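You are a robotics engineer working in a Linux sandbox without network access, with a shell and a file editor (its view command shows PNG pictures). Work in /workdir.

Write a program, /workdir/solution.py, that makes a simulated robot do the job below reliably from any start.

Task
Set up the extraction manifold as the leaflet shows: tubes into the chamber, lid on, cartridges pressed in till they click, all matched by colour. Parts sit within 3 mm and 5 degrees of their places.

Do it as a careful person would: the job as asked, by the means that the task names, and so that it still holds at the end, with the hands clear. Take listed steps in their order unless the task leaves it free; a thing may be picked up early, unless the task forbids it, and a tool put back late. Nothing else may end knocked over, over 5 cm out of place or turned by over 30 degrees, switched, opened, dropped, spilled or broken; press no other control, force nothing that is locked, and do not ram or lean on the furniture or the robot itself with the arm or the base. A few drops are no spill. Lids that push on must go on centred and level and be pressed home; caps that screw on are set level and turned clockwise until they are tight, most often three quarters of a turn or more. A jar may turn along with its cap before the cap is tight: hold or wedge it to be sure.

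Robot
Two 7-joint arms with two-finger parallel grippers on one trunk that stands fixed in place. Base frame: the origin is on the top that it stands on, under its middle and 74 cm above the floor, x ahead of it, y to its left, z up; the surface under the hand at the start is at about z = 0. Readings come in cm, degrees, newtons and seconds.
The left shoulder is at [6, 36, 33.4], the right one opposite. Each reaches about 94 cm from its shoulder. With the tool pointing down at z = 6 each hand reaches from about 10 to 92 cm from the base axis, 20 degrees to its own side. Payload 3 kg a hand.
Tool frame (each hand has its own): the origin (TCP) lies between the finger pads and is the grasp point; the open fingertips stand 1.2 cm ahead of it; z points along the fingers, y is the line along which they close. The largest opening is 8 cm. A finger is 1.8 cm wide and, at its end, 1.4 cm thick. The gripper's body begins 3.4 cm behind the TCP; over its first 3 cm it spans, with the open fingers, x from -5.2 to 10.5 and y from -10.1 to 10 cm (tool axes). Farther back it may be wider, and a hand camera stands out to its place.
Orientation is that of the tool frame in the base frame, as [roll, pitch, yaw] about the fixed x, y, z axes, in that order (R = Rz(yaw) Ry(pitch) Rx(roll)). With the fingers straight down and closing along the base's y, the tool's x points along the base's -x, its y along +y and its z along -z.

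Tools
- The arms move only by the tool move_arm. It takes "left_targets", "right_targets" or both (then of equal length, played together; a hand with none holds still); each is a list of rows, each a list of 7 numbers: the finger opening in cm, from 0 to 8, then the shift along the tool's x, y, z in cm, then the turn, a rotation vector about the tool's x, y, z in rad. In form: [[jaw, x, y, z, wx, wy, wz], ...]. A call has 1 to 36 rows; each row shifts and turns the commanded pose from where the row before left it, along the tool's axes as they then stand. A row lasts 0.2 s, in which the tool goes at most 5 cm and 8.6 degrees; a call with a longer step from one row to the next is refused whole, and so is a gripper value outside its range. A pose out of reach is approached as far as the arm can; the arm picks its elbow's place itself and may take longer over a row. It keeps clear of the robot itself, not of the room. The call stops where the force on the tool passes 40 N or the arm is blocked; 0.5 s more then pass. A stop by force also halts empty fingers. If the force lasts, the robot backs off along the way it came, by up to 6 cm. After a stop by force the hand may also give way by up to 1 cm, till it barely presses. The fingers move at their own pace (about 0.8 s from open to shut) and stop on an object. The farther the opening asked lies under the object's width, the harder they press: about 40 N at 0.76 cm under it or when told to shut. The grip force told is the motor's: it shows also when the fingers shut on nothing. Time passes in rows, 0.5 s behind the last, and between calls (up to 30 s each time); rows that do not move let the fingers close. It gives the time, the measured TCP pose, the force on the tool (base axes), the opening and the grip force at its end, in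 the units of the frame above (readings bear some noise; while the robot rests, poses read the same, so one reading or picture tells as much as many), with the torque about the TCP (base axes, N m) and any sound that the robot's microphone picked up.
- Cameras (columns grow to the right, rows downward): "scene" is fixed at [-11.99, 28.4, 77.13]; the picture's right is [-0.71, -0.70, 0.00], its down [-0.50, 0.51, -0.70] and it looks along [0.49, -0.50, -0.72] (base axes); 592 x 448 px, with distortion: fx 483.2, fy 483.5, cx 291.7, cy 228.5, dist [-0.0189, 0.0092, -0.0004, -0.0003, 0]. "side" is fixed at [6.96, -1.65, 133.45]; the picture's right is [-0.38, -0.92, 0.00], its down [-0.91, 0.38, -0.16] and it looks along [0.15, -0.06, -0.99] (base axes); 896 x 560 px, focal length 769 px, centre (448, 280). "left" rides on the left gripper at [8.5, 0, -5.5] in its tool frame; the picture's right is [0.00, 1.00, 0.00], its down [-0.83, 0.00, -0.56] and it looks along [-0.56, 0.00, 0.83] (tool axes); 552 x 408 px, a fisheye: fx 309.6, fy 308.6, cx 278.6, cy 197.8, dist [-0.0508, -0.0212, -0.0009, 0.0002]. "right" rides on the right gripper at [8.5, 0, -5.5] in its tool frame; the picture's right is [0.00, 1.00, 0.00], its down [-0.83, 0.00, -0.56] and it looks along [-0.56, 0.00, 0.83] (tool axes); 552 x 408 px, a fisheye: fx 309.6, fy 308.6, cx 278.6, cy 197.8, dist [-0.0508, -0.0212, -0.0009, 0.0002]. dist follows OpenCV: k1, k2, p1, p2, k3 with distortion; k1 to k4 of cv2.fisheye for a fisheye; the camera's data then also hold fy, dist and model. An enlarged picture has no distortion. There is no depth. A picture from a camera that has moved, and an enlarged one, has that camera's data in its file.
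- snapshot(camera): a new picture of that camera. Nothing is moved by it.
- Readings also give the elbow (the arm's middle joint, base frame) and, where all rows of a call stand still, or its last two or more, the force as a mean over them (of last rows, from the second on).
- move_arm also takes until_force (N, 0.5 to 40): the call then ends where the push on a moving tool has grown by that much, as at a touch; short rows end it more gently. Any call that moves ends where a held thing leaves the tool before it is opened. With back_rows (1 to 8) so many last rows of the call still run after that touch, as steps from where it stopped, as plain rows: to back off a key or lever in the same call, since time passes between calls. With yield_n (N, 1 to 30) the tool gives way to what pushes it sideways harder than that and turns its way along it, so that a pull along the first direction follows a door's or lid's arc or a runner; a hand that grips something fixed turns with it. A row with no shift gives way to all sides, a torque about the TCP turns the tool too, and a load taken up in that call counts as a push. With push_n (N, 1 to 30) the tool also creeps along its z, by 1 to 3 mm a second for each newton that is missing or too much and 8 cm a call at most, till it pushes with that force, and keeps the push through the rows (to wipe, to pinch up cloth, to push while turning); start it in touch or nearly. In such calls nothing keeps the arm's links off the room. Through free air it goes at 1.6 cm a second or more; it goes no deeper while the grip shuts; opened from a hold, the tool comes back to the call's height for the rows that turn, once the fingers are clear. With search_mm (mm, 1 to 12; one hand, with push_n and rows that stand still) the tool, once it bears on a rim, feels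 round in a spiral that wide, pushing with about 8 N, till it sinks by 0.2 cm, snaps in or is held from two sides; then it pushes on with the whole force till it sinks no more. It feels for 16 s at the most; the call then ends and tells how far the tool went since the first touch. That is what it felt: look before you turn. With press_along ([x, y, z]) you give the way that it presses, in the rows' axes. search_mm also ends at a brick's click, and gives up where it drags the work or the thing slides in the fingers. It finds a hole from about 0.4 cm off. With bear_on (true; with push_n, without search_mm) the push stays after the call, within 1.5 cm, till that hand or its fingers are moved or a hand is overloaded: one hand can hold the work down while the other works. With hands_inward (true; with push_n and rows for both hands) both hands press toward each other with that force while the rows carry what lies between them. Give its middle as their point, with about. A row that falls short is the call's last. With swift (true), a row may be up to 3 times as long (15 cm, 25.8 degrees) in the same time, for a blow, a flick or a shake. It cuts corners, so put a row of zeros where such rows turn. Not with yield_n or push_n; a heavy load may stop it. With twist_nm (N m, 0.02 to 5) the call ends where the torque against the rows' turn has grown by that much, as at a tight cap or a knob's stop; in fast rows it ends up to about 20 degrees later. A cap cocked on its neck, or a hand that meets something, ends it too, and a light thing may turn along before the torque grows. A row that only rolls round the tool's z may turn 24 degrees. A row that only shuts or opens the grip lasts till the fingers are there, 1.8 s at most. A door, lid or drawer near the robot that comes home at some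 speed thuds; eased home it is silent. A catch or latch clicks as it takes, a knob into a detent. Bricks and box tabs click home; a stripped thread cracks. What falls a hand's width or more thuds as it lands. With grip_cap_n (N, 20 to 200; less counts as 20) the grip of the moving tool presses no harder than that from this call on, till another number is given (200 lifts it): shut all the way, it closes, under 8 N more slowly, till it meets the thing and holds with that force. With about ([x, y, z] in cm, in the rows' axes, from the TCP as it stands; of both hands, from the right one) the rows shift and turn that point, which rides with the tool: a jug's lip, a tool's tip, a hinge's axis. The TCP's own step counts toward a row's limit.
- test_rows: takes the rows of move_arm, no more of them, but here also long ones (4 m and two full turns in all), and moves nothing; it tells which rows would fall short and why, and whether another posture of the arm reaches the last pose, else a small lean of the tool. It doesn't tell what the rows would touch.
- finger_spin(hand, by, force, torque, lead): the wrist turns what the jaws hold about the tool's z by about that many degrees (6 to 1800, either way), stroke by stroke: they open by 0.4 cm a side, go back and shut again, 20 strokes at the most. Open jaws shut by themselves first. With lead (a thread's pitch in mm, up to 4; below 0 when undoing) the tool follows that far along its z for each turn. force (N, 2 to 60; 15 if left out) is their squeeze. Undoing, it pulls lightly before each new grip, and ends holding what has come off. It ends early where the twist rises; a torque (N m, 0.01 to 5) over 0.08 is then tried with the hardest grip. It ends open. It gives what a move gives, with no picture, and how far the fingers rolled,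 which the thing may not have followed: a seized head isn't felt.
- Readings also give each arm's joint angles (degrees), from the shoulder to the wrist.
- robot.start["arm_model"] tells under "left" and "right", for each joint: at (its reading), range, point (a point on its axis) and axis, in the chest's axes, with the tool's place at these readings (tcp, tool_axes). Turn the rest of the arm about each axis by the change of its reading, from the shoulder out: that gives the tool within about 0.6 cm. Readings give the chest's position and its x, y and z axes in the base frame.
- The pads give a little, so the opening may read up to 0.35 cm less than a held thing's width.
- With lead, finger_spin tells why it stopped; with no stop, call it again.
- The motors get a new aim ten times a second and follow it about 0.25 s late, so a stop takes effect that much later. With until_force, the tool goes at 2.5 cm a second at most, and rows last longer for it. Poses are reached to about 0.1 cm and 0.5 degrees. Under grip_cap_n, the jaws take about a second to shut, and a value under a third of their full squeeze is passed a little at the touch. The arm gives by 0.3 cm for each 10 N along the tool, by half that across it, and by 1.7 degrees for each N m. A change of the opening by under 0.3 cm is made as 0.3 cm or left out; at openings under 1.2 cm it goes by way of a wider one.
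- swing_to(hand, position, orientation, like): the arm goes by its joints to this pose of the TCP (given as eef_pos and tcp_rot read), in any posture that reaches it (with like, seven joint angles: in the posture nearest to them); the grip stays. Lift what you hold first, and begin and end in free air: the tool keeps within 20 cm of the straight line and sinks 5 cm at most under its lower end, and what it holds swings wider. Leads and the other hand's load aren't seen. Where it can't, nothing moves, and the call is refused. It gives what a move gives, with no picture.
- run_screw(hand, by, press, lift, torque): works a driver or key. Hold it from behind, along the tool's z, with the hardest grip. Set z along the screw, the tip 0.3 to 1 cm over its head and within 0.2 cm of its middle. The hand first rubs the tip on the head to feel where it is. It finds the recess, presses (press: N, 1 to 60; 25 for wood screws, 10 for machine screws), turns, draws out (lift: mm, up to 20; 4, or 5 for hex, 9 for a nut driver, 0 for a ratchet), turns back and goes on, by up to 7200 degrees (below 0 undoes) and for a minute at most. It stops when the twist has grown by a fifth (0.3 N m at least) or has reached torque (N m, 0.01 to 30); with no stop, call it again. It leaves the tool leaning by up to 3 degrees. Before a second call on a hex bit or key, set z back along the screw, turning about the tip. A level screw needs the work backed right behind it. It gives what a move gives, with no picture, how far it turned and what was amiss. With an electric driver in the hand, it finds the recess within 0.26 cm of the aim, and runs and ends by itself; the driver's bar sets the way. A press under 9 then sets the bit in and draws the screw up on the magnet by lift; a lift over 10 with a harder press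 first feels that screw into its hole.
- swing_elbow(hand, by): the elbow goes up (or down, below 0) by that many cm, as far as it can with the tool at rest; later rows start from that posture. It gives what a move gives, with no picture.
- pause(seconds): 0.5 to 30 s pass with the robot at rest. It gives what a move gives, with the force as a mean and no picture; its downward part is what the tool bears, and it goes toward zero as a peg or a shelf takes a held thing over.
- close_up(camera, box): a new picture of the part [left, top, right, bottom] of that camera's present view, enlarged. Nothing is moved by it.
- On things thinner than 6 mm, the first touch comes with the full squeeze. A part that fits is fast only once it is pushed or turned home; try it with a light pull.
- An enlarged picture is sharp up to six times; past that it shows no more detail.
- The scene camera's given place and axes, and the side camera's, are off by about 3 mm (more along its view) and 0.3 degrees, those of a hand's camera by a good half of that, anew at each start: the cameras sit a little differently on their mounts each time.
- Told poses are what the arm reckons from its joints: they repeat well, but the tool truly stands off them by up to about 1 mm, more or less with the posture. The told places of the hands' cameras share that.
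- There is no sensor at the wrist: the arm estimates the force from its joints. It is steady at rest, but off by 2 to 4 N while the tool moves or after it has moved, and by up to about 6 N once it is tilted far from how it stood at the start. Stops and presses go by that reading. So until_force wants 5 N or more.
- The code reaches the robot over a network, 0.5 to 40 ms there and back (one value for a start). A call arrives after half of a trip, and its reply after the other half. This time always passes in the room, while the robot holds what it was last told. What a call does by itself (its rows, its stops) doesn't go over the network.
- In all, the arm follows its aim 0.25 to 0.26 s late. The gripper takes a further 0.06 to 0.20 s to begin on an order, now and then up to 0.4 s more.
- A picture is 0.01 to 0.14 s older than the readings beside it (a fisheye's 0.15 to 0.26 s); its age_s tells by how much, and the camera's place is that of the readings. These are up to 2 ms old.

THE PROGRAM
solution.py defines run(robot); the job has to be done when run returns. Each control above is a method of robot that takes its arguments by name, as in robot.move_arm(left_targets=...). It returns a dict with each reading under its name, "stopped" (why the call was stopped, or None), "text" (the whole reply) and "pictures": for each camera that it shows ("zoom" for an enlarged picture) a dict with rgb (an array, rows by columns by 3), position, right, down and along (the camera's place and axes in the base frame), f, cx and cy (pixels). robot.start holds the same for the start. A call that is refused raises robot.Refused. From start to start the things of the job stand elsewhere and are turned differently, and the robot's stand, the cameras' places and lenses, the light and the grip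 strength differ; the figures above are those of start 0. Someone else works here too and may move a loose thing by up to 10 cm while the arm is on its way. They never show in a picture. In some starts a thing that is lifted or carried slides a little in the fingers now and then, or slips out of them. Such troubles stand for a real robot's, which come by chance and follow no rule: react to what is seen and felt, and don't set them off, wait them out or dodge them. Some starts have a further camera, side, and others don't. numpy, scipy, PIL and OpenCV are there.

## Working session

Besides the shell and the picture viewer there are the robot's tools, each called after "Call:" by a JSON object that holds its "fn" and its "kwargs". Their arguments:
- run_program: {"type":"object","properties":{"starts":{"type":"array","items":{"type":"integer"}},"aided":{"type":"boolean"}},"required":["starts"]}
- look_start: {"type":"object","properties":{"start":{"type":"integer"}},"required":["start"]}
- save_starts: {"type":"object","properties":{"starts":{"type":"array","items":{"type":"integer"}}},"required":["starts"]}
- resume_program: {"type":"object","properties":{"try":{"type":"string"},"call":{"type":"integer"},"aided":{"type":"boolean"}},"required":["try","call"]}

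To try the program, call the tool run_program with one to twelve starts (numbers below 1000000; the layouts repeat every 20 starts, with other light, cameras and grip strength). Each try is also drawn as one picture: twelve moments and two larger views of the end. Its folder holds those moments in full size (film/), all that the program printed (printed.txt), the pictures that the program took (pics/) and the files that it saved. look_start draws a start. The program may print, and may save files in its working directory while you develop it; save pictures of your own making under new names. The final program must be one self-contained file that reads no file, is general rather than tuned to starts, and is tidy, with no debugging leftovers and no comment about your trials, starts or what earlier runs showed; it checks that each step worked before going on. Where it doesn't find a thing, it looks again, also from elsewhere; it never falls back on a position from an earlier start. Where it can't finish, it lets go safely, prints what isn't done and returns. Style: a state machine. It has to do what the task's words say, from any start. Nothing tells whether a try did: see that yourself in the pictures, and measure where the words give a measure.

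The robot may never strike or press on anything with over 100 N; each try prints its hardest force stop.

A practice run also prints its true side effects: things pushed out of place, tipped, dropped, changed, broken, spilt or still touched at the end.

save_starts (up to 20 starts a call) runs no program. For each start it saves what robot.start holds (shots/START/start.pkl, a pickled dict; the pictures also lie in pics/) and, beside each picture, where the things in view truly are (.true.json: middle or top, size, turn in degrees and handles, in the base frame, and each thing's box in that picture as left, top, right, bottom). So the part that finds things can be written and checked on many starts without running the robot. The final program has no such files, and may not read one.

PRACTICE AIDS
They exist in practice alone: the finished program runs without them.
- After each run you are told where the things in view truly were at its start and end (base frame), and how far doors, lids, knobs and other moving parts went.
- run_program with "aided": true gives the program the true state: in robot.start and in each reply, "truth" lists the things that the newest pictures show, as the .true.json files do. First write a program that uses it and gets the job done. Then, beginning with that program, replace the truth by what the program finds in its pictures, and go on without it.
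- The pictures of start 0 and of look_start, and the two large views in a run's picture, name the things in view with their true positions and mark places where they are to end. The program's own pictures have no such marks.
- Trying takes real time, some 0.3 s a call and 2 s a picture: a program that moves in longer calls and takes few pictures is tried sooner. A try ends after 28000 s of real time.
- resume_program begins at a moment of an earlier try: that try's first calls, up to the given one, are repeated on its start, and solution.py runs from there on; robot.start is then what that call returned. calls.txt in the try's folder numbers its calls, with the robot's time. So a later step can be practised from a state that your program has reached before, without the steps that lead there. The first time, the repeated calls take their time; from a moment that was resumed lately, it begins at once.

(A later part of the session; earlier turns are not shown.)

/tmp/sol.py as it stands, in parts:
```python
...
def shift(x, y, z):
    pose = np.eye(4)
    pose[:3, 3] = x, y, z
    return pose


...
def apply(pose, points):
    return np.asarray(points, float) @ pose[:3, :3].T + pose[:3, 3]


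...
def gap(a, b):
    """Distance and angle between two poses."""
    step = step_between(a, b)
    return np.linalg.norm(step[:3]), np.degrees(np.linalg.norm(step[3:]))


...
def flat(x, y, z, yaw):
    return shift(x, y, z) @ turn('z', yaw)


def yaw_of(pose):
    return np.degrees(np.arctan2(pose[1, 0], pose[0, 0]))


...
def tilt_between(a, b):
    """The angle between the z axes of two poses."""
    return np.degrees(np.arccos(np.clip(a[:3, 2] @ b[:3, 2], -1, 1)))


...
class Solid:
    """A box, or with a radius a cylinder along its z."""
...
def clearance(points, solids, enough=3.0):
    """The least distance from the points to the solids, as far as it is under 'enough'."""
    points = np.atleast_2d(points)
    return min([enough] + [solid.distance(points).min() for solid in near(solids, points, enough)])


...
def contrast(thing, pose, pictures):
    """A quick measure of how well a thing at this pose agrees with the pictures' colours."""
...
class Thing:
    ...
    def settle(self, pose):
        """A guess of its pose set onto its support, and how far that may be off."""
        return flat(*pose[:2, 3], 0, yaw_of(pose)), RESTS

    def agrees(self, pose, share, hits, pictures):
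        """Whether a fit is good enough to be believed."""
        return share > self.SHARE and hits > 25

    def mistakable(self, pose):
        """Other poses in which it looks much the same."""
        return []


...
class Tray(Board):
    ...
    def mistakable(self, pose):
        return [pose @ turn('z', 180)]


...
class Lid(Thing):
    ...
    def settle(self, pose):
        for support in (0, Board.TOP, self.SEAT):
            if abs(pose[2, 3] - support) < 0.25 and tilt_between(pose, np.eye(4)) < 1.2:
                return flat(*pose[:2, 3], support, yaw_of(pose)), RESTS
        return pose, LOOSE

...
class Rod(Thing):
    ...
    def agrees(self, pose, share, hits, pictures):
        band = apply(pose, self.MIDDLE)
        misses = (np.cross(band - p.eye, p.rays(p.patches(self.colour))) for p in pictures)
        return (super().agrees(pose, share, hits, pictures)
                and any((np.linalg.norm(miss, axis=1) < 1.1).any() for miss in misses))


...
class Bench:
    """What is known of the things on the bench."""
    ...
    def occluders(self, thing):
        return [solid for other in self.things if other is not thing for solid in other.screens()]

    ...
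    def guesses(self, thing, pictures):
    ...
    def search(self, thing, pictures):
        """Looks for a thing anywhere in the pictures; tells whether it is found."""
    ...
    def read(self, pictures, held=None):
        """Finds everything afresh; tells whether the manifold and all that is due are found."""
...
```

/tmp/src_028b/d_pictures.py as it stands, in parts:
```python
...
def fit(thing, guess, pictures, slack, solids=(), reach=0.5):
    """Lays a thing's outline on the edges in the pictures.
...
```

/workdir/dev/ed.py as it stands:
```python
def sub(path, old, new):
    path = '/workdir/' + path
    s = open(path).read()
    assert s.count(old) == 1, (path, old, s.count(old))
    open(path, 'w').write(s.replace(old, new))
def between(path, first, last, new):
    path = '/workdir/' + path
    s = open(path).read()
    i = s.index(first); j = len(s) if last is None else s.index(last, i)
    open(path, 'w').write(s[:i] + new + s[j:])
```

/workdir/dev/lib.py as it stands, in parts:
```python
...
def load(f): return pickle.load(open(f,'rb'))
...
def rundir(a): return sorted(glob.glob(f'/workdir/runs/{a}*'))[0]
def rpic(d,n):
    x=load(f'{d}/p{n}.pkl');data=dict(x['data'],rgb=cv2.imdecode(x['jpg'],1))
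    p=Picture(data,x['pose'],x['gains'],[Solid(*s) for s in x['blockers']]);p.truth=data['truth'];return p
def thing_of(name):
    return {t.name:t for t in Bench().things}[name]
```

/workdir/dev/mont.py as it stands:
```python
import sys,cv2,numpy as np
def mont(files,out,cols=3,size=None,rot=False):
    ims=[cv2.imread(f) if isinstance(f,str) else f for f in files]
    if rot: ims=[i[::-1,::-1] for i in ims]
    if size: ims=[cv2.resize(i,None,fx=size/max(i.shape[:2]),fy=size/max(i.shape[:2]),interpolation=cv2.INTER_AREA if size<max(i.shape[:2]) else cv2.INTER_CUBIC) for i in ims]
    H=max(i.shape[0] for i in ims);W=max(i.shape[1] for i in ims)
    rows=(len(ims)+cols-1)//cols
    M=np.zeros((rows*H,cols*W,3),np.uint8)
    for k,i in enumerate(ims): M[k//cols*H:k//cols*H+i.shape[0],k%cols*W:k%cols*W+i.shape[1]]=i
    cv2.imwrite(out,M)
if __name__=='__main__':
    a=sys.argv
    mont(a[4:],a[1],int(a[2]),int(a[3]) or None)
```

```bash
cd /workdir; export OMP_NUM_THREADS=1 OPENBLAS_NUM_THREADS=1; sed -n 40,60p dev/lib.py; cat src/d_pictures.py | sed -n 95,190p; cat > dev/t_twin.py <<'E'
import sys;sys.path.insert(0,'/workdir/dev')
from lib import *
import re
S=load('/tmp/survey2.pkl')
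def first_survey(d):
    m=re.search(r'  read \[([\d, ]+)\]',open(d+'/log.txt').read())
    return [rpic(d,int(n)) for n in m[1].split(',')]
def one(d):
    s=int(d.split('start')[1])%20
    try: P=first_survey(d)
    except Exception as e: return []
    b=Bench();out=[]
    b.lid.pose=S[s]['lid'][0];b.chamber.pose=S[s]['chamber'][0]
    for t,c in zip(b.tubes,b.cartridges):
        for true in (t,c):
            T=S[s][true.name][0];band=apply(T,true.MIDDLE);row=[d[-12:],true.name,T[2,2]>.7]
            for model in (t,c):
                best=(0,0,0)
                G=[shift(*T[:2,3],model.STORED)] if T[2,2]>.7 else [T@shift(0,0,true.MIDDLE[2]-model.MIDDLE[2])]
                G+=model.mistakable(G[0])
                for g in G:
                    g,slack=model.settle(g);so=b.occluders(model)
                    p,sh,h=fit(model,g,P,slack,so)
                    if sh>.6*model.SHARE and gap(g,p)[0]>.25: p,sh,h=fit(model,p,P,slack,so)
                    best=max(best,(sh,h,p[2,3]))
                row+=list(best)
            out.append(row)
    return out
if __name__=='__main__':
    from multiprocessing import Pool
    D=[d for d in sorted(glob.glob('/workdir/runs/0[34]*_start*')) if os.path.exists(d+'/fits.pkl') and d.split('/')[-1][:3] in ('030','031','037','038','042')]
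    R=sum(Pool(2).map(one,D,1),[]);pickle.dump(R,open('/tmp/twin.pkl','wb'))
    for kind in ('tube','cartridge'):
        for up in (True,False):
            X=[r for r in R if kind in r[1] and r[2]==up]
            if not X: continue
            A=np.array([r[3:] for r in X]);pc=lambda v:np.percentile(v,[0,2,10,50,90,98,100]).round(2)
            print(kind,'standing' if up else 'lying',len(X));print('  tube share',pc(A[:,0]),'z',pc(A[:,2]));print('  cart share',pc(A[:,3]),'z',pc(A[:,5]));print('  tube/cart',pc(A[:,0]/(A[:,3]+1e-3)))
E
time python3 dev/t_twin.py
```

```text
    x=load(f'{d}/p{n}.pkl');data=dict(x['data'],rgb=cv2.imdecode(x['jpg'],1))
    p=Picture(data,x['pose'],x['gains'],[Solid(*s) for s in x['blockers']]);p.truth=data['truth'];return p
def thing_of(name):
    return {t.name:t for t in Bench().things}[name]
        return cv2.remap(self.rgb, pixels[..., 0], pixels[..., 1], cv2.INTER_LINEAR,
                         borderMode=cv2.BORDER_REPLICATE)

    def find_patches(self, colour):
        """The middles of the patches of one colour."""
        hue, saturation, value = cv2.split(cv2.cvtColor(
            cv2.GaussianBlur(self.rgb, (0, 0), 1.0), cv2.COLOR_RGB2HSV))
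        first, last = HUES[colour]
        chroma = saturation * value * ((hue - first) % 360 < last - first)
        found = []
        for least in FAINTEST[colour] * np.array([1, 1.6, 2.3]):
            mask = (chroma > least).astype(np.uint8)
            _, _, stats, middles = cv2.connectedComponentsWithStats(mask)
            area = stats[1:, cv2.CC_STAT_AREA] / self.focal ** 2
            found.append(middles[1:][(area > 1e-4) & (area < 0.1)])
        return np.vstack(found)

    def trace(self, thing, pose, solids):
        """The visible points of a thing's outline, the direction across it, and its tints."""
        rows = thing.outline(apply(inv(pose), self.eye))
        points = apply(pose, rows[:, :3])
        across = unit(np.cross(points - self.eye, rows[:, 3:6] @ pose[:3, :3].T))
        across *= np.sign((across * (rows[:, 6:9] @ pose[:3, :3].T)).sum(1))[:, None]
        shown = self.shows(points, solids)
        return points[shown], across[shown], rows[shown, 9:12], rows[shown, 12] > 0

    def profiles(self, trace, offsets):
        points, across, tints, _ = trace
        colours = self.colour_at(points[:, None] + offsets[..., None] * across[:, None])
        return (colours * tints[:, None]).sum(-1)

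    def match(self, trace, reach):
        """Offsets from an outline to the best edges, their strength, and cm to a pixel."""
        grain = np.linalg.norm(trace[0] - self.eye, axis=1) / self.focal
        steps = np.linspace(-1, 1, 25)
        reach = np.maximum(reach, 5 * grain)
        fall = -4 * gaussian_filter1d(self.profiles(trace, reach[:, None] * steps), 1.6, order=1,
                                      mode='nearest')
        fall = np.where(trace[3][:, None], np.abs(fall), fall)
        peaks = (fall[:, 1:-1] >= fall[:, :-2]) & (fall[:, 1:-1] >= fall[:, 2:])
        best = 1 + np.argmax(peaks * fall[:, 1:-1] * (1 - 0.6 * steps[1:-1] ** 2), 1)
        before, peak, after = (fall[np.arange(len(best)), best + i] for i in (-1, 0, 1))
        between = np.clip((before - after) / np.minimum(before - 2 * peak + after, -1e-6), -1, 1)
        strength = np.clip((peak * peaks.any(1) - 4) / 14, 0, 1)
        return reach * (steps[best] + between / 24), strength, reach, grain


def contrast(thing, pose, pictures):
    """A quick measure of how well a thing at this pose agrees with the pictures' colours."""
    total = 0.0
    for picture in pictures:
        trace = picture.trace(thing, pose, ())
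        if len(trace[0]):
            inner, outer = picture.profiles(trace, np.array([[-0.22, 0.22]])).T
            step = np.where(trace[3], 0.5 * np.abs(inner - outer), inner - outer)
            total += (np.clip(step / 40, -1, 1) - 0.1).sum()
    return total


def fit(thing, guess, pictures, slack, solids=(), reach=0.5):
    """Lays a thing's outline on the edges in the pictures.

    The slack tells how far off the guess may be, along and about its own axes. Gives the
    pose, the share of the visible outline that lies on edges, and that number of points.
    """
    prior = np.diag(1 / np.r_[slack[:3], np.radians(slack[3:])] ** 2)
    views = []
    for picture in pictures:
        points = picture.trace(thing, guess, ())[0]
        if len(points):
            views.append((picture, [solid for solid in solids
                                    if solid.hides(picture.eye, points[::4], 1.0).any()]))
    pose, hits, count = guess, 0.0, 0
    for span in reach * np.array([1, 0.7, 0.4, 0.2, 0.1, 0.05]):
        found = []
        for picture, in_the_way in views:
            trace = picture.trace(thing, pose, in_the_way)
            if len(trace[0]):
                found.append(np.column_stack([*trace[:2], *picture.match(trace, span)]))
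        if not found:
            return guess, 0.0, 0.0
        found = np.vstack(found)
        points, across = apply(inv(pose), found[:, :3]), found[:, 3:6] @ pose[:3, :3]
        offset, strength, width, grain = found[:, 6:].T
        slope = np.c_[across, np.cross(points, across)]
        drift, step = step_between(guess, pose), np.zeros(6)
        for softness in (0.6, 0.4, 0.25, 0.25):
            miss = (offset - slope @ step) / (softness * width)
            weight = strength / (1 + miss ** 2) ** 2 / (0.3 * width + 0.01) ** 2
            step = np.linalg.solve(slope.T * weight @ slope + prior,
                                   slope.T * weight @ offset - prior @ drift)
        pose = pose @ twist(step)
        hits = (strength / (1 + ((offset - slope @ step) / (1.2 * grain + 0.02)) ** 4)).sum()
        count = len(offset)
    return pose, hits / count, hits
tube standing 240
  tube share [0.4  0.48 0.53 0.61 0.67 0.69 0.71] z [8.07 8.15 8.19 8.34 8.45 8.54 8.63]
  cart share [0.28 0.36 0.38 0.42 0.48 0.54 0.55] z [8.14 8.19 8.22 8.36 8.57 8.82 8.9 ]
  tube/cart [1.09 1.17 1.25 1.42 1.56 1.65 1.69]
cartridge standing 171
  tube share [0.33 0.36 0.38 0.44 0.52 0.56 0.61] z [7.77 7.88 8.04 8.2  8.3  8.35 8.44]
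  cart share [0.46 0.57 0.62 0.69 0.76 0.79 0.81] z [8.01 8.11 8.19 8.33 8.49 8.64 8.79]
  tube/cart [0.5  0.52 0.56 0.64 0.74 0.8  0.99]
cartridge lying 69
  tube share [0.4  0.45 0.48 0.53 0.61 0.64 0.64] z [0.67 0.85 0.97 1.47 1.94 2.17 2.25]
  cart share [0.58 0.63 0.68 0.78 0.86 0.87 0.88] z [0.39 0.75 0.91 1.68 2.02 2.35 2.48]
  tube/cart [0.58 0.59 0.61 0.7  0.82 0.88 0.89]
real	0m33.754s
user	1m4.974s
sys	0m0.525s
```

```bash
cd /workdir; export OMP_NUM_THREADS=1 OPENBLAS_NUM_THREADS=1; python3 - <<'E'
exec(open('/workdir/dev/ed.py').read())
between('src/f_search.py', "def best_fit(", "    for guess in sorted(guesses, key=lambda pose: -contrast", '''def settled_fit(thing, guess, pictures, solids):
    guess, slack = thing.settle(guess)
    pose, share, hits = fit(thing, guess, pictures, slack, solids)
    if share > 0.6 * thing.SHARE and gap(guess, pose)[0] > 0.25:
        return fit(thing, pose, pictures, slack, solids)
    return pose, share, hits


def twin_share(rod, pose, pictures, solids):
    """How well a cartridge would fit where a tube is thought to be, or the other way round."""
    twin = (Cartridge if isinstance(rod, Tube) else Tube)(rod.name, rod.colour)
    guess = pose @ shift(0, 0, rod.MIDDLE[2] - twin.MIDDLE[2])
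    if pose[2, 2] > 0.9 and abs(pose[2, 3] - rod.STORED) < 1:
        guess = shift(*pose[:2, 3], rod.STORED)
    return max(settled_fit(twin, guess, pictures, solids)[1]
               for guess in [guess, *twin.mistakable(guess)])


def best_fit(thing, guesses, pictures, solids, taken=(), doubt=0.0):
    """Fits the most promising guesses; gives the best pose, or None where none agrees."""
    tried, fits = [], []

    def attempt(guess):
        pose, share, hits = settled_fit(thing, guess, pictures, solids)
        good = (thing.agrees(pose, share - doubt, hits, pictures)
                and clearance(apply(pose, thing.MIDDLE), taken) > 0)
        fits.append((good, share ** 2 * hits, pose))

''')
E
cat > dev/t_twin2.py <<'E'
import sys;sys.path.insert(0,'/workdir/dev')
from lib import *
def one(d):
    try: F=load(d+'/fits.pkl')
    except Exception: return []
    out=[];best={}
    for i,f in enumerate(F):
        if f.get('state') in('inspect','fetch') and f['name'].split()[-1] in('tube','cartridge') and f['result'][1]>.42 and f['result'][2]>25:
            k=(f['name'],tuple(f['pics']))
            if k not in best or f['result'][1]>best[k][1]['result'][1]: best[k]=(i,f)
    for i,f in best.values():
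        th=thing_of(f['name']);pose,sh,h=f['result']
        if sh<th.SHARE: continue
        try: P=[rpic(d,n) for n in f['pics']]
        except Exception: continue
        so=[Solid(*s) for s in f['solids']]
        sh=fit(th,pose,P,th.settle(pose)[1],so)[1]
        out.append((d.split('/')[-1],i,f['name'],pose[2,2]>.7,len(P),f['state'],sh,twin_share(th,pose,P,so),h))
    return out
if __name__=='__main__':
    from multiprocessing import Pool
    D=[d for d in sorted(glob.glob('/workdir/runs/0[234]*_start*')) if os.path.exists(d+'/fits.pkl')]
    R=sum(Pool(2).map(one,D,1),[]);pickle.dump(R,open('/tmp/twin2.pkl','wb'))
    for kind in ('tube','cartridge'):
        for up in (True,False):
          for n in (1,2,3):
            X=[r for r in R if kind in r[2] and r[3]==up and r[4]==n]
            if not X: continue
            v=np.array([r[6]/(r[7]+1e-3) for r in X]);print(kind,'standing' if up else 'lying',n,len(X),np.percentile(v,[0,2,10,50,100]).round(2),[(X[j][0],X[j][1],round(v[j],2),round(X[j][8])) for j in np.argsort(v)[:4] if v[j]<1.05])
E
time python3 dev/t_twin2.py
```

```text
tube standing 1 448 [0.71 1.81 2.17 2.52 3.84] [('042_start171', 297, np.float64(0.71), 35)]
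tube standing 2 449 [0.45 1.75 1.91 2.17 3.26] [('042_start171', 282, np.float64(0.45), 60)]
tube standing 3 447 [1.66 1.78 1.95 2.21 3.02] []
tube lying 1 6 [1.11 1.12 1.16 1.32 1.72] []
tube lying 2 8 [1.19 1.21 1.29 1.48 1.77] []
tube lying 3 6 [1.3  1.31 1.34 1.52 1.82] []
cartridge standing 1 284 [1.35 1.41 1.5  1.8  3.48] []
cartridge standing 2 287 [1.35 1.95 2.11 2.61 4.14] []
cartridge standing 3 284 [1.47 1.59 1.91 2.58 4.22] []
cartridge lying 1 174 [0.91 1.01 1.08 1.25 1.92] [('024_start6', 92, np.float64(0.91), 51), ('031_start126', 103, np.float64(0.92), 50), ('028_start106', 96, np.float64(0.96), 51), ('021_start19', 123, np.float64(1.01), 53)]
cartridge lying 2 222 [1.24 1.33 1.42 1.67 1.97] []
cartridge lying 3 185 [1.17 1.32 1.44 1.56 1.87] []
real	1m21.294s
user	2m35.847s
sys	0m1.560s
```

```bash
cd /workdir; export OMP_NUM_THREADS=1 OPENBLAS_NUM_THREADS=1; python3 - <<'E'
exec(open('/workdir/dev/ed.py').read())
sub('src/f_search.py', """                and clearance(apply(pose, thing.MIDDLE), taken) > 0)
""", """                and clearance(apply(pose, thing.MIDDLE), taken) > 0)
        if good and isinstance(thing, Rod) and len(pictures) > 1:
            good = share > twin_share(thing, pose, pictures, solids)
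""")
E
cat > dev/t_read.py <<'E'
import sys;sys.path.insert(0,'/workdir/dev')
from t_twin import *
import time
def one(d):
    s=int(d.split('start')[1])%20;P=first_survey(d);b=Bench();t=time.time();ok=b.read(P);o=[]
    for th in b.things:
        if th is b.leaflet: continue
        T=S[s][th.name][0]
        if th.pose is None: o.append(th.name+' NONE')
        else:
            e=np.linalg.norm(apply(T,th.MIDDLE)-apply(th.pose,th.MIDDLE));a=tilt_between(T,th.pose)
            if e>1.0 or a>25: o.append(f'{th.name} {e:.1f}/{a:.0f}')
    if o or not ok: print(d[-12:],ok,o,flush=True)
    return time.time()-t
if __name__=='__main__':
    from multiprocessing import Pool
    D=[d for a in sys.argv[1:] for d in sorted(glob.glob(f'/workdir/runs/{a}*')) if os.path.exists(d+'/fits.pkl')]
    T=Pool(2).map(one,D,1);print(len(T),np.percentile(T,[0,50,100]))
E
timeout 570 python3 dev/t_read.py 042 038 037
```

```text
037_start136 True ['tray 4.0/0']
36 [12.786 22.148 29.073]
```

```bash
cd /workdir; export OMP_NUM_THREADS=1 OPENBLAS_NUM_THREADS=1; n=$(grep -n "TROUBLE" runs/038_start156/log.txt | head -1 | cut -d: -f1); sed -n "$((n-24)),${n}p" runs/038_start156/log.txt | grep -v POSTURE | cut -c1-170; grep "     tray" runs/038_start156/log.txt runs/037_start136/log.txt | cut -c1-120;  python3 dev/sum.py 038 | grep -v "low:" | grep -A16 start156 | cut -c1-160; timeout 400 python3 dev/t_read.py 030 031
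```

```text
  fit364 lid p[472, 475] share 0.96 hits 140 moved 0.03/0.4 [25.74 -3.41 8.96|z 0.004 0.006 1.00|yaw 171.5] 
  fit365 red cartridge p[472, 475] share 0.83 hits 158 moved 0.12/0.2 [31.69 -4.35 19.02|z 0.006 0.003 1.00|yaw 171.5] 
== CHOOSE red cartridge #475 real 1152
  pick blue cartridge left tilt -105 depth 4.9 open 2.8 regrip False [30.05 -26.19 1.80|z 0.098 0.252 -0.96|yaw 68.7]
== INSPECT blue cartridge #475 real 1160
   #476 t773 l  n13  [ 34.17 -29.16  24.37] F [1.5, 0.6, 0.3] w 7.95 q[59,44,16,66,-21,84,-35]  
   #479 t775 l  n2  [ 28.62 -26.94  24.38] F [0.7, 0.3, 2.1] w 7.95   
  fit366 blue cartridge p[478, 481] share 0.86 hits 131 moved 0.27/1.5 [31.67 -21.39 1.37|z 0.351 0.936 -0.01|yaw -113.9] 
  fit367 blue cartridge p[478, 481] share 0.86 hits 131 moved 0.01/0.1 [31.67 -21.39 1.37|z 0.350 0.937 -0.01|yaw -113.6] 
  fit368 blue cartridge p[478, 481] share 0.50 hits 78 moved 0.16/2.4 [29.96 -25.97 1.55|z -0.350 -0.935 0.05|yaw -111.1] 
  fit369 tray p[478, 481] share 0.25 hits 7 moved 0.08/0.9 [22.81 -34.79 -0.01|z 0.000 0.000 1.00|yaw 171.8] 
  fit370 tray p[478, 481] share 0.12 hits 7 moved 0.29/0.0 [22.84 -34.51 -0.00|z 0.000 0.000 1.00|yaw -8.2] 
  pick blue cartridge left tilt -105 depth 4.9 open 2.8 regrip False [29.94 -26.00 1.91|z 0.087 0.232 -0.97|yaw 69.5]
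== FETCH blue cartridge #481 real 1177
   #482 t787 l  n1  [ 29.75 -26.54  22.46] F [0.1, -0.5, 1.3] w 2.84   
   #484 t795 l  n35 {'until_force': 9} [ 29.77 -26.58   5.41] F [0.7, 0.8, 1.9] w 2.84   
  fit371 blue cartridge p[486] share 0.81 hits 56 moved 0.50/4.4 [31.73 -21.35 1.87|z 0.353 0.933 0.07|yaw 69.9] 
  fit372 blue cartridge p[486] share 0.86 hits 60 moved 0.08/1.0 [31.72 -21.37 1.94|z 0.353 0.932 0.08|yaw 69.8] 
  fit373 blue cartridge p[486] share 0.73 hits 41 moved 0.23/4.9 [30.00 -25.93 1.76|z -0.353 -0.936 0.00|yaw -126.7] 
  fit374 blue cartridge p[478, 481, 486] share 0.81 hits 180 moved 0.17/1.7 [31.73 -21.37 1.78|z 0.356 0.933 0.05|yaw 70.1] 
  fit375 blue cartridge p[478, 481, 486] share 0.53 hits 112 moved 0.26/3.8 [30.00 -25.95 1.75|z -0.350 -0.937 0.01|yaw -113.7] 
  fit376 blue cartridge p[478, 481, 486] share 0.53 hits 111 moved 0.00/0.1 [30.00 -25.95 1.76|z -0.349 -0.937 0.02|yaw -113.3] 
   #487 t798 l  n8 {'until_force': 9} [ 29.89 -26.44   3.23] F [2.1, 0.4, 2.6] w 2.84  stopped in row 8 (left hand): the force on the tool changed by as much as was asked
   #488 t799 l  n2  [ 29.69 -26.46   4.65] F [1.7, -0.7, 3.0] w 2.84   
!! TROUBLE fetch the left hand touched something on its way
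runs/038_start156/log.txt:     tray [22.83 -34.72 -0.05|z -0.000 -0.001 1.00|yaw 172.7]
runs/038_start156/log.txt:     tray [25.95 -32.41 -0.14|z 0.000 -0.001 1.00|yaw -96.9]
runs/037_start136/log.txt:     tray [22.76 -34.96 -0.09|z -0.000 -0.002 1.00|yaw -7.3]
runs/037_start136/log.txt:     tray [25.85 -32.30 -0.09|z 0.000 0.000 1.00|yaw -97.4]
## 038_start156
PREPARE SURVEY [short L140 0.4/0] 
 yt#33: i SWING (r t0 d0.4 o3.2) f a n g WITHDRAW c 
 gt#71: i (r t0 d0.4 o3.2) f a n g WITHDRAW c 
 rt#108: i (r t0 d0.4 o3.2) f a n g WITHDRAW c 
 bt#141: i (r t0 d0.4 o3.2) f a n g WITHDRAW c 
 l#177: i SWING (l t0 d-4.0 o6.6) f a n g WITHDRAW c 
 gc#218: i (l t0 d1.4 o3.2) f a F P P snap P g WITHDRAW c 
 yc#266: i (l t0 d1.4 o3.2) f a [short L655 28.8/27] SWING F P h0.59 P snap P g WITHDRAW c 
 rc#323: i (l t-10 d1.4 o3.2) f a F P LIFT_OFF a F P LIFT_OFF a F P snap P g WITHDRAW c 
 bc#475: i (l t-105 d4.9 o2.8) f 
   L1004 !! TROUBLE fetch the left hand touched something on its way
    RECOVER SURVEY 
 bc#516: i (l t-90 d1.2 o2.8 R) f SET_DOWN 
 bc#538: i (r t90 d4.8 o2.8) f HAND_OVER a F P P snap P g WITHDRAW c FINISH
24 [14.375 21.555 30.079]
```

```bash
cd /workdir; export OMP_NUM_THREADS=1 OPENBLAS_NUM_THREADS=1; sed -n 646,660p runs/038_start156/log.txt | sed "s/{'hand.*}//" | cut -c1-200; cat > /tmp/x.py <<'E'
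import sys;sys.path.insert(0,'/workdir/dev')
from t_twin import *
for d in ('037_start136','038_start156'):
    P=first_survey(rundir(d));b=Bench();b.read(P);so=b.occluders(b.tray);print(d,b.tray.pose[:3,3],yaw_of(b.tray.pose),'lid',b.lid.pose[:3,3],yaw_of(b.lid.pose))
    b.holder.pose=None
    for t in b.tubes:t.pose=None
    so=b.occluders(b.tray)
    G=sorted(b.guesses(b.tray,P),key=lambda p:-contrast(b.tray,p,P));print(len(G))
    for i,g in enumerate(G):
        if np.hypot(g[0,3]-25,g[1,3]+33)<6 and i<40:
            p,s,h=settled_fit(b.tray,g,P,so);print(i,g[:2,3],round(yaw_of(g)),'c',round(contrast(b.tray,g,P)),'->',p[:2,3].round(1),round(yaw_of(p)),round(s,2),round(h))
    T=flat(25.9,-32.4,0,-97);p,s,h=settled_fit(b.tray,T,P,so);print('true',p[:2,3],s,h,contrast(b.tray,T,P))
E
python3 /tmp/x.py
```

```text
   #279 t447 l  n1 {'grip_cap_n': 20} [ 30.77 -35.33   6.93] F [-0.8, 0.1, 3.1] w 1.45   
   #280 t448 l  n1 {'grip_cap_n': 200} [ 30.78 -35.33   6.92] F [-0.6, -0.2, 3.1] w 1.45   
   #281 t450 l  n5  [ 30.73 -35.29   9.99] F [-0.6, -0.5, 1.8] w 1.45   
   #282 t453 l  n12  [ 30.83 -35.33  26.87] F [-1.0, -0.3, -0.1] w 1.45 q[41,55,54,62,-42,81,-167]  
== CHOOSE yellow cartridge #282 real 658
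== ALIGN yellow cartridge #282 real 658
   #283 t454 l  n14  [ 25.48 -32.5   26.93] F [0.0, -0.4, 2.3] w 1.45 q[37,49,58,76,-45,80,-164]  
   #284 t455 l  n10  [ 25.44 -32.43  26.95] F [-0.1, -0.4, 2.1] w 1.45 q[37,48,58,77,-45,80,-164]  
   #285 t456 l swing_elbow n0  [ 25.45 -32.44  26.95] F [-0.3, 0.7, 1.9] w 1.45 q[58,36,24,79,-20,71,-175]  
  POSTURE want [  61.  -12.    1.  142.   -0.   49. -172.] got [  58.   36.   24.   79.  -20.   71. -175.] [27.65 -3.68 26.93|z 0.008 -0.007 -1.00|yaw -53.5] off 28.8/27
   #286 t457 l  n8  [ 25.46 -32.44  26.94] F [-0.3, 0.6, 2.0] w 1.45 q[58,36,24,79,-20,71,-175]  
   #287 t458 l  n3  [ 25.46 -32.42  27.06] F [-0.9, 0.6, 1.9] w 1.45   
   #288 t460 l swing_to n0  [27.66 -3.61 36.99] F [1.8, -0.7, 0.5] w 1.45 q[65,-19,-3,133,-1,65,-171]  
   #289 t461 l  n3  [27.68 -3.72 26.81] F [-0.2, 0.3, 1.9] w 1.45   
  fit319 yellow cartridge p[291] share 0.84 hits 65 moved 0.00/0.0 [27.62 -3.67 28.24|z 0.002 -0.016 1.00|yaw 126.3] 
037_start136 [ 22.761 -34.961  -0.085] -7.341694786623714 lid [ 23.056 -30.619   0.659] 81.53140705485555
36
0 [ 22.8 -34.8] 175 c 42 -> [ 22.8 -34.7] 173 0.35 89
2 [ 22.8 -34.8] 170 c 30 -> [ 22.8 -34.8] 173 0.35 90
15 [ 23.2 -35.2] 0 c -2 -> [ 22.8 -35. ] -7 0.37 80
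26 [ 23.2 -34.4] 165 c -21 -> [ 22.8 -34.7] 173 0.35 89
28 [ 26.4 -32.4] 75 c -23 -> [ 25.9 -32.4] 83 0.8 94
30 [ 26.  -32.4] 80 c -27 -> [ 25.9 -32.4] 83 0.77 93
33 [ 26.  -32.4] 85 c -33 -> [ 25.9 -32.4] 83 0.78 92
34 [ 26.4 -32.4] 90 c -36 -> [ 25.9 -32.4] 83 0.8 95
35 [ 27.2 -32.4] 95 c -44 -> [ 25.9 -32.4] 83 0.8 95
true [ 25.911 -32.372] 0.798742078965431 110.22640689722948 -12.977871570587148
038_start156 [ 25.928 -32.511  -0.091] -97.32405064765669 lid [ 23.065 -30.625   0.577] 81.55103649730913
33
0 [ 23.2 -34.8] 175 c 34 -> [ 22.8 -34.7] 173 0.37 93
1 [ 23.2 -34.8] 170 c 33 -> [ 22.8 -34.7] 173 0.37 93
5 [ 23.6 -28. ] 175 c 16 -> [ 23.6 -28.6] 173 0.33 82
11 [ 24. -28.] 170 c 7 -> [ 23.6 -28.6] 173 0.33 82
13 [ 23.2 -35.2] 0 c 2 -> [ 22.8 -34.7] -7 0.34 74
17 [ 24. -28.] 0 c -7 -> [ 23.6 -28.6] -7 0.33 77
23 [ 26.  -32.4] 80 c -14 -> [ 25.9 -32.6] 83 0.78 94
27 [ 26.8 -32.4] 75 c -17 -> [ 25.9 -32.5] 83 0.83 99
29 [ 23.2 -34.4] 165 c -22 -> [ 22.8 -34.7] 173 0.37 93
31 [ 26.4 -32.8] 90 c -33 -> [ 25.9 -32.5] 83 0.83 98
32 [ 26.  -32.4] 85 c -34 -> [ 25.9 -32.6] 83 0.78 93
true [ 25.929 -32.501] 0.7513800394559773 103.69044544492488 -17.387214241027838
```

```bash
cd /workdir && wc -l src/*.py && cat src/f_search.py
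```

```text
   99 src/a_geometry.py
   85 src/b_arm.py
  101 src/c_solids.py
  189 src/d_pictures.py
  236 src/e_things.py
  159 src/f_search.py
  205 src/g_hands.py
  139 src/h_bench.py
  264 src/i_plans.py
  102 src/j_pilot.py
  396 src/k_job.py
 1975 total


# --------------------------------------------------------------------------- finding things

def spots(pictures, colour, height, solids, radius=0.0):
    """Places at this height where the pictures agree on a patch that no solid explains.

    With a radius, the patch is taken to be on the near side of an upright cylinder.
    """
    seen = []
    for picture in pictures:
        patches = picture.patches(colour)
        patches = patches[picture.shows(picture.on_level(patches, 0), solids)]
        points = picture.on_level(patches, height)
        seen.append(points + 0.8 * radius * unit((points - picture.eye) * [1, 1, 0]))
    points = np.vstack(seen)
    points = points[(np.abs(points[:, :2] - [30, 0]) < [27, 65]).all(1)]
    views, votes, pull = np.zeros(len(points)), np.zeros(len(points)), np.zeros_like(points)
    for picture, own in zip(pictures, seen):
        views += picture.shows(picture.on_level(picture.project(points), 0), solids)
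        if len(own) and len(points):
            misses = own[np.linalg.norm(own - points[:, None], axis=2).argmin(1)] - points
            vote = np.maximum(0, 1 - (misses ** 2).sum(1) / 1.8)
            votes += vote
            pull += vote[:, None] * misses
    found = []
    for i in np.argsort(-votes):
        point = points[i] + pull[i] / votes[i]
        agreed = views[i] < 3 or votes[i] > 1.4
        if agreed and all(np.linalg.norm(point - other) > 0.6 for other in found):
            found.append(point)
    return found


def row_guesses(pictures, foot, height, solids):
    """Poses for a thing at height 'foot' that bears the four colours in a row."""
    found = {colour: spots(pictures, colour, foot + height, solids) for colour in COLOURS}
    for a, b in itertools.combinations(COLOURS, 2):
        for p, q in itertools.product(found[a], found[b]):
            axis = unit(p - q)
            if abs(np.linalg.norm(p - q) - (PLACES[a] - PLACES[b])) < 0.7:
                x, y, _ = (p + q - axis * (PLACES[a] + PLACES[b])) / 2
                yield flat(x, y, foot, np.degrees(np.arctan2(axis[1], axis[0])))


def rod_guesses(pictures, rod, solids):
    """Poses for a tube or cartridge that stands in its holder or lies."""
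    band = np.mean(rod.BAND)
    for point in spots(pictures, rod.colour, rod.STORED + band, solids, rod.RADIUS):
        yield shift(*point[:2], rod.STORED)
    for height in (1.0, 1.9):
        for point in spots(pictures, rod.colour, height, solids):
            lying = [flat(*point, yaw) @ turn('y', 90) @ shift(0, 0, -band)
                     for yaw in range(0, 180, 15)]
            pose = max(lying, key=lambda pose: contrast(rod, pose, pictures))
            yield pose
            yield from rod.mistakable(pose)


def settled_fit(thing, guess, pictures, solids):
    guess, slack = thing.settle(guess)
    pose, share, hits = fit(thing, guess, pictures, slack, solids)
    if share > 0.6 * thing.SHARE and gap(guess, pose)[0] > 0.25:
        return fit(thing, pose, pictures, slack, solids)
    return pose, share, hits


def twin_share(rod, pose, pictures, solids):
    """How well a cartridge would fit where a tube is thought to be, or the other way round."""
    twin = (Cartridge if isinstance(rod, Tube) else Tube)(rod.name, rod.colour)
    guess = pose @ shift(0, 0, rod.MIDDLE[2] - twin.MIDDLE[2])
    if pose[2, 2] > 0.9 and abs(pose[2, 3] - rod.STORED) < 1:
        guess = shift(*pose[:2, 3], rod.STORED)
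    return max(settled_fit(twin, guess, pictures, solids)[1]
               for guess in [guess, *twin.mistakable(guess)])


def best_fit(thing, guesses, pictures, solids, taken=(), doubt=0.0):
    """Fits the most promising guesses; gives the best pose, or None where none agrees."""
    tried, fits = [], []

    def attempt(guess):
        pose, share, hits = settled_fit(thing, guess, pictures, solids)
        good = (thing.agrees(pose, share - doubt, hits, pictures)
                and clearance(apply(pose, thing.MIDDLE), taken) > 0)
        if good and isinstance(thing, Rod) and len(pictures) > 1:
            good = share > twin_share(thing, pose, pictures, solids)
        fits.append((good, share ** 2 * hits, pose))

    for guess in sorted(guesses, key=lambda pose: -contrast(thing, pose, pictures)):
        gaps = [gap(guess, other) for other in tried]
        if len(tried) < 24 and all(d > 0.6 or a > 4 for d, a in gaps):
            tried.append(guess)
            attempt(guess)
    for _, _, pose in sorted(fits, key=lambda found: found[:2])[-3:]:
        for other in thing.mistakable(pose):
            attempt(other)
    good, _, pose = max(fits, key=lambda found: found[:2], default=(False, 0, None))
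    return pose if good else None


def board_guesses(pictures, board, taken):
    """Poses at which the pictures show a slate-blue border of the board's size."""
    cell, corner = 0.4, np.array([0.0, -70.0])
    grid = np.stack(np.meshgrid(np.arange(160), np.arange(350), indexing='ij'), -1) * cell + corner
    points = np.dstack([grid, np.full(grid.shape[:2], board.TOP)])
    votes, views = np.zeros((2, *grid.shape[:2]), np.float32)
    for picture in pictures:
        shown = picture.shows(points.reshape(-1, 3)).reshape(votes.shape)
        red, green, blue = cv2.split(picture.colour_at(points))
        bluish = np.clip((blue - red - 3) / (0.12 * blue + 1), 0, 1)
        votes += shown * bluish * (abs(red + blue - 2 * green) < 15)
        views += shown
    slate = votes / np.maximum(views, 1.5)
    for solid in taken:
        slate[solid.distance(points) < 0.5] = 0
    patch = (np.indices((71, 71, 1)).transpose(1, 2, 3, 0)[:, :, 0] - [35, 35, 0]) * cell
    for yaw in range(0, 180, 5):
        beyond = (np.abs(apply(turn('z', -yaw), patch)[..., :2]) - board.HALF).max(-1)
        border = np.where(np.abs(beyond) < 1.2, -np.sign(beyond), 0).astype(np.float32)
        match = cv2.filter2D(slate, -1, border / (border > 0).sum())
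        peaks = (match == cv2.dilate(match, np.ones((31, 31)))) & (match > 0.15)
        yield from (flat(x, y, 0, yaw) for x, y in grid[peaks])


def landmarks(pictures):
    """Points above the bench that two pictures both show, from the texture round them."""
    sift, matcher = cv2.SIFT_create(1500), cv2.BFMatcher(crossCheck=True)
    marked = [(p, *sift.detectAndCompute(np.uint8(np.clip(p.rgb.mean(2), 0, 255)), None))
              for p in pictures]
    found = [np.zeros((0, 3))]
    for (a, keys_a, looks_a), (b, keys_b, looks_b) in itertools.combinations(marked, 2):
        if keys_a and keys_b and np.linalg.norm(b.eye - a.eye) > 3:
            pairs = matcher.match(looks_a, looks_b)
            u = a.rays(np.array([keys_a[m.queryIdx].pt for m in pairs]))
            v = b.rays(np.array([keys_b[m.trainIdx].pt for m in pairs]))
            normal = np.cross(u, v)
            depth = (np.cross(b.eye - a.eye, v) * normal).sum(1) / ((normal ** 2).sum(1) + 1e-9)
            points = a.eye + depth[:, None] * u
            meet = np.abs(unit(normal) @ (b.eye - a.eye)) < 0.15
            found.append(points[meet & (points[:, 2] > 1) & (points[:, 2] < 27)])
    return np.vstack(found)


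def find_leaflet(leaflet, pictures):
    """Finds the leaflet as the leaning plane that holds the most landmarks."""
    points = landmarks(pictures)
    points = points[(points[:, 0] > 25) & (points[:, 0] < 80)]
    most = 15
    for yaw in range(-50, 51) if len(points) else ():
        local = apply(turn('z', -yaw), points)
        foot = local[:, 0] - local[:, 2] * np.tan(np.radians(leaflet.LEAN))
        near = np.abs(foot[:, None] - foot) < 0.3
        on_it = near[near.sum(1).argmax()]
        if on_it.sum() > most:
            most = on_it.sum()
            leaflet.pose = turn('z', yaw) @ shift(np.median(foot[on_it]), 0, 0)
            leaflet.span(*np.percentile(local[on_it, 1], [1, 99]))
    return most > 15
```

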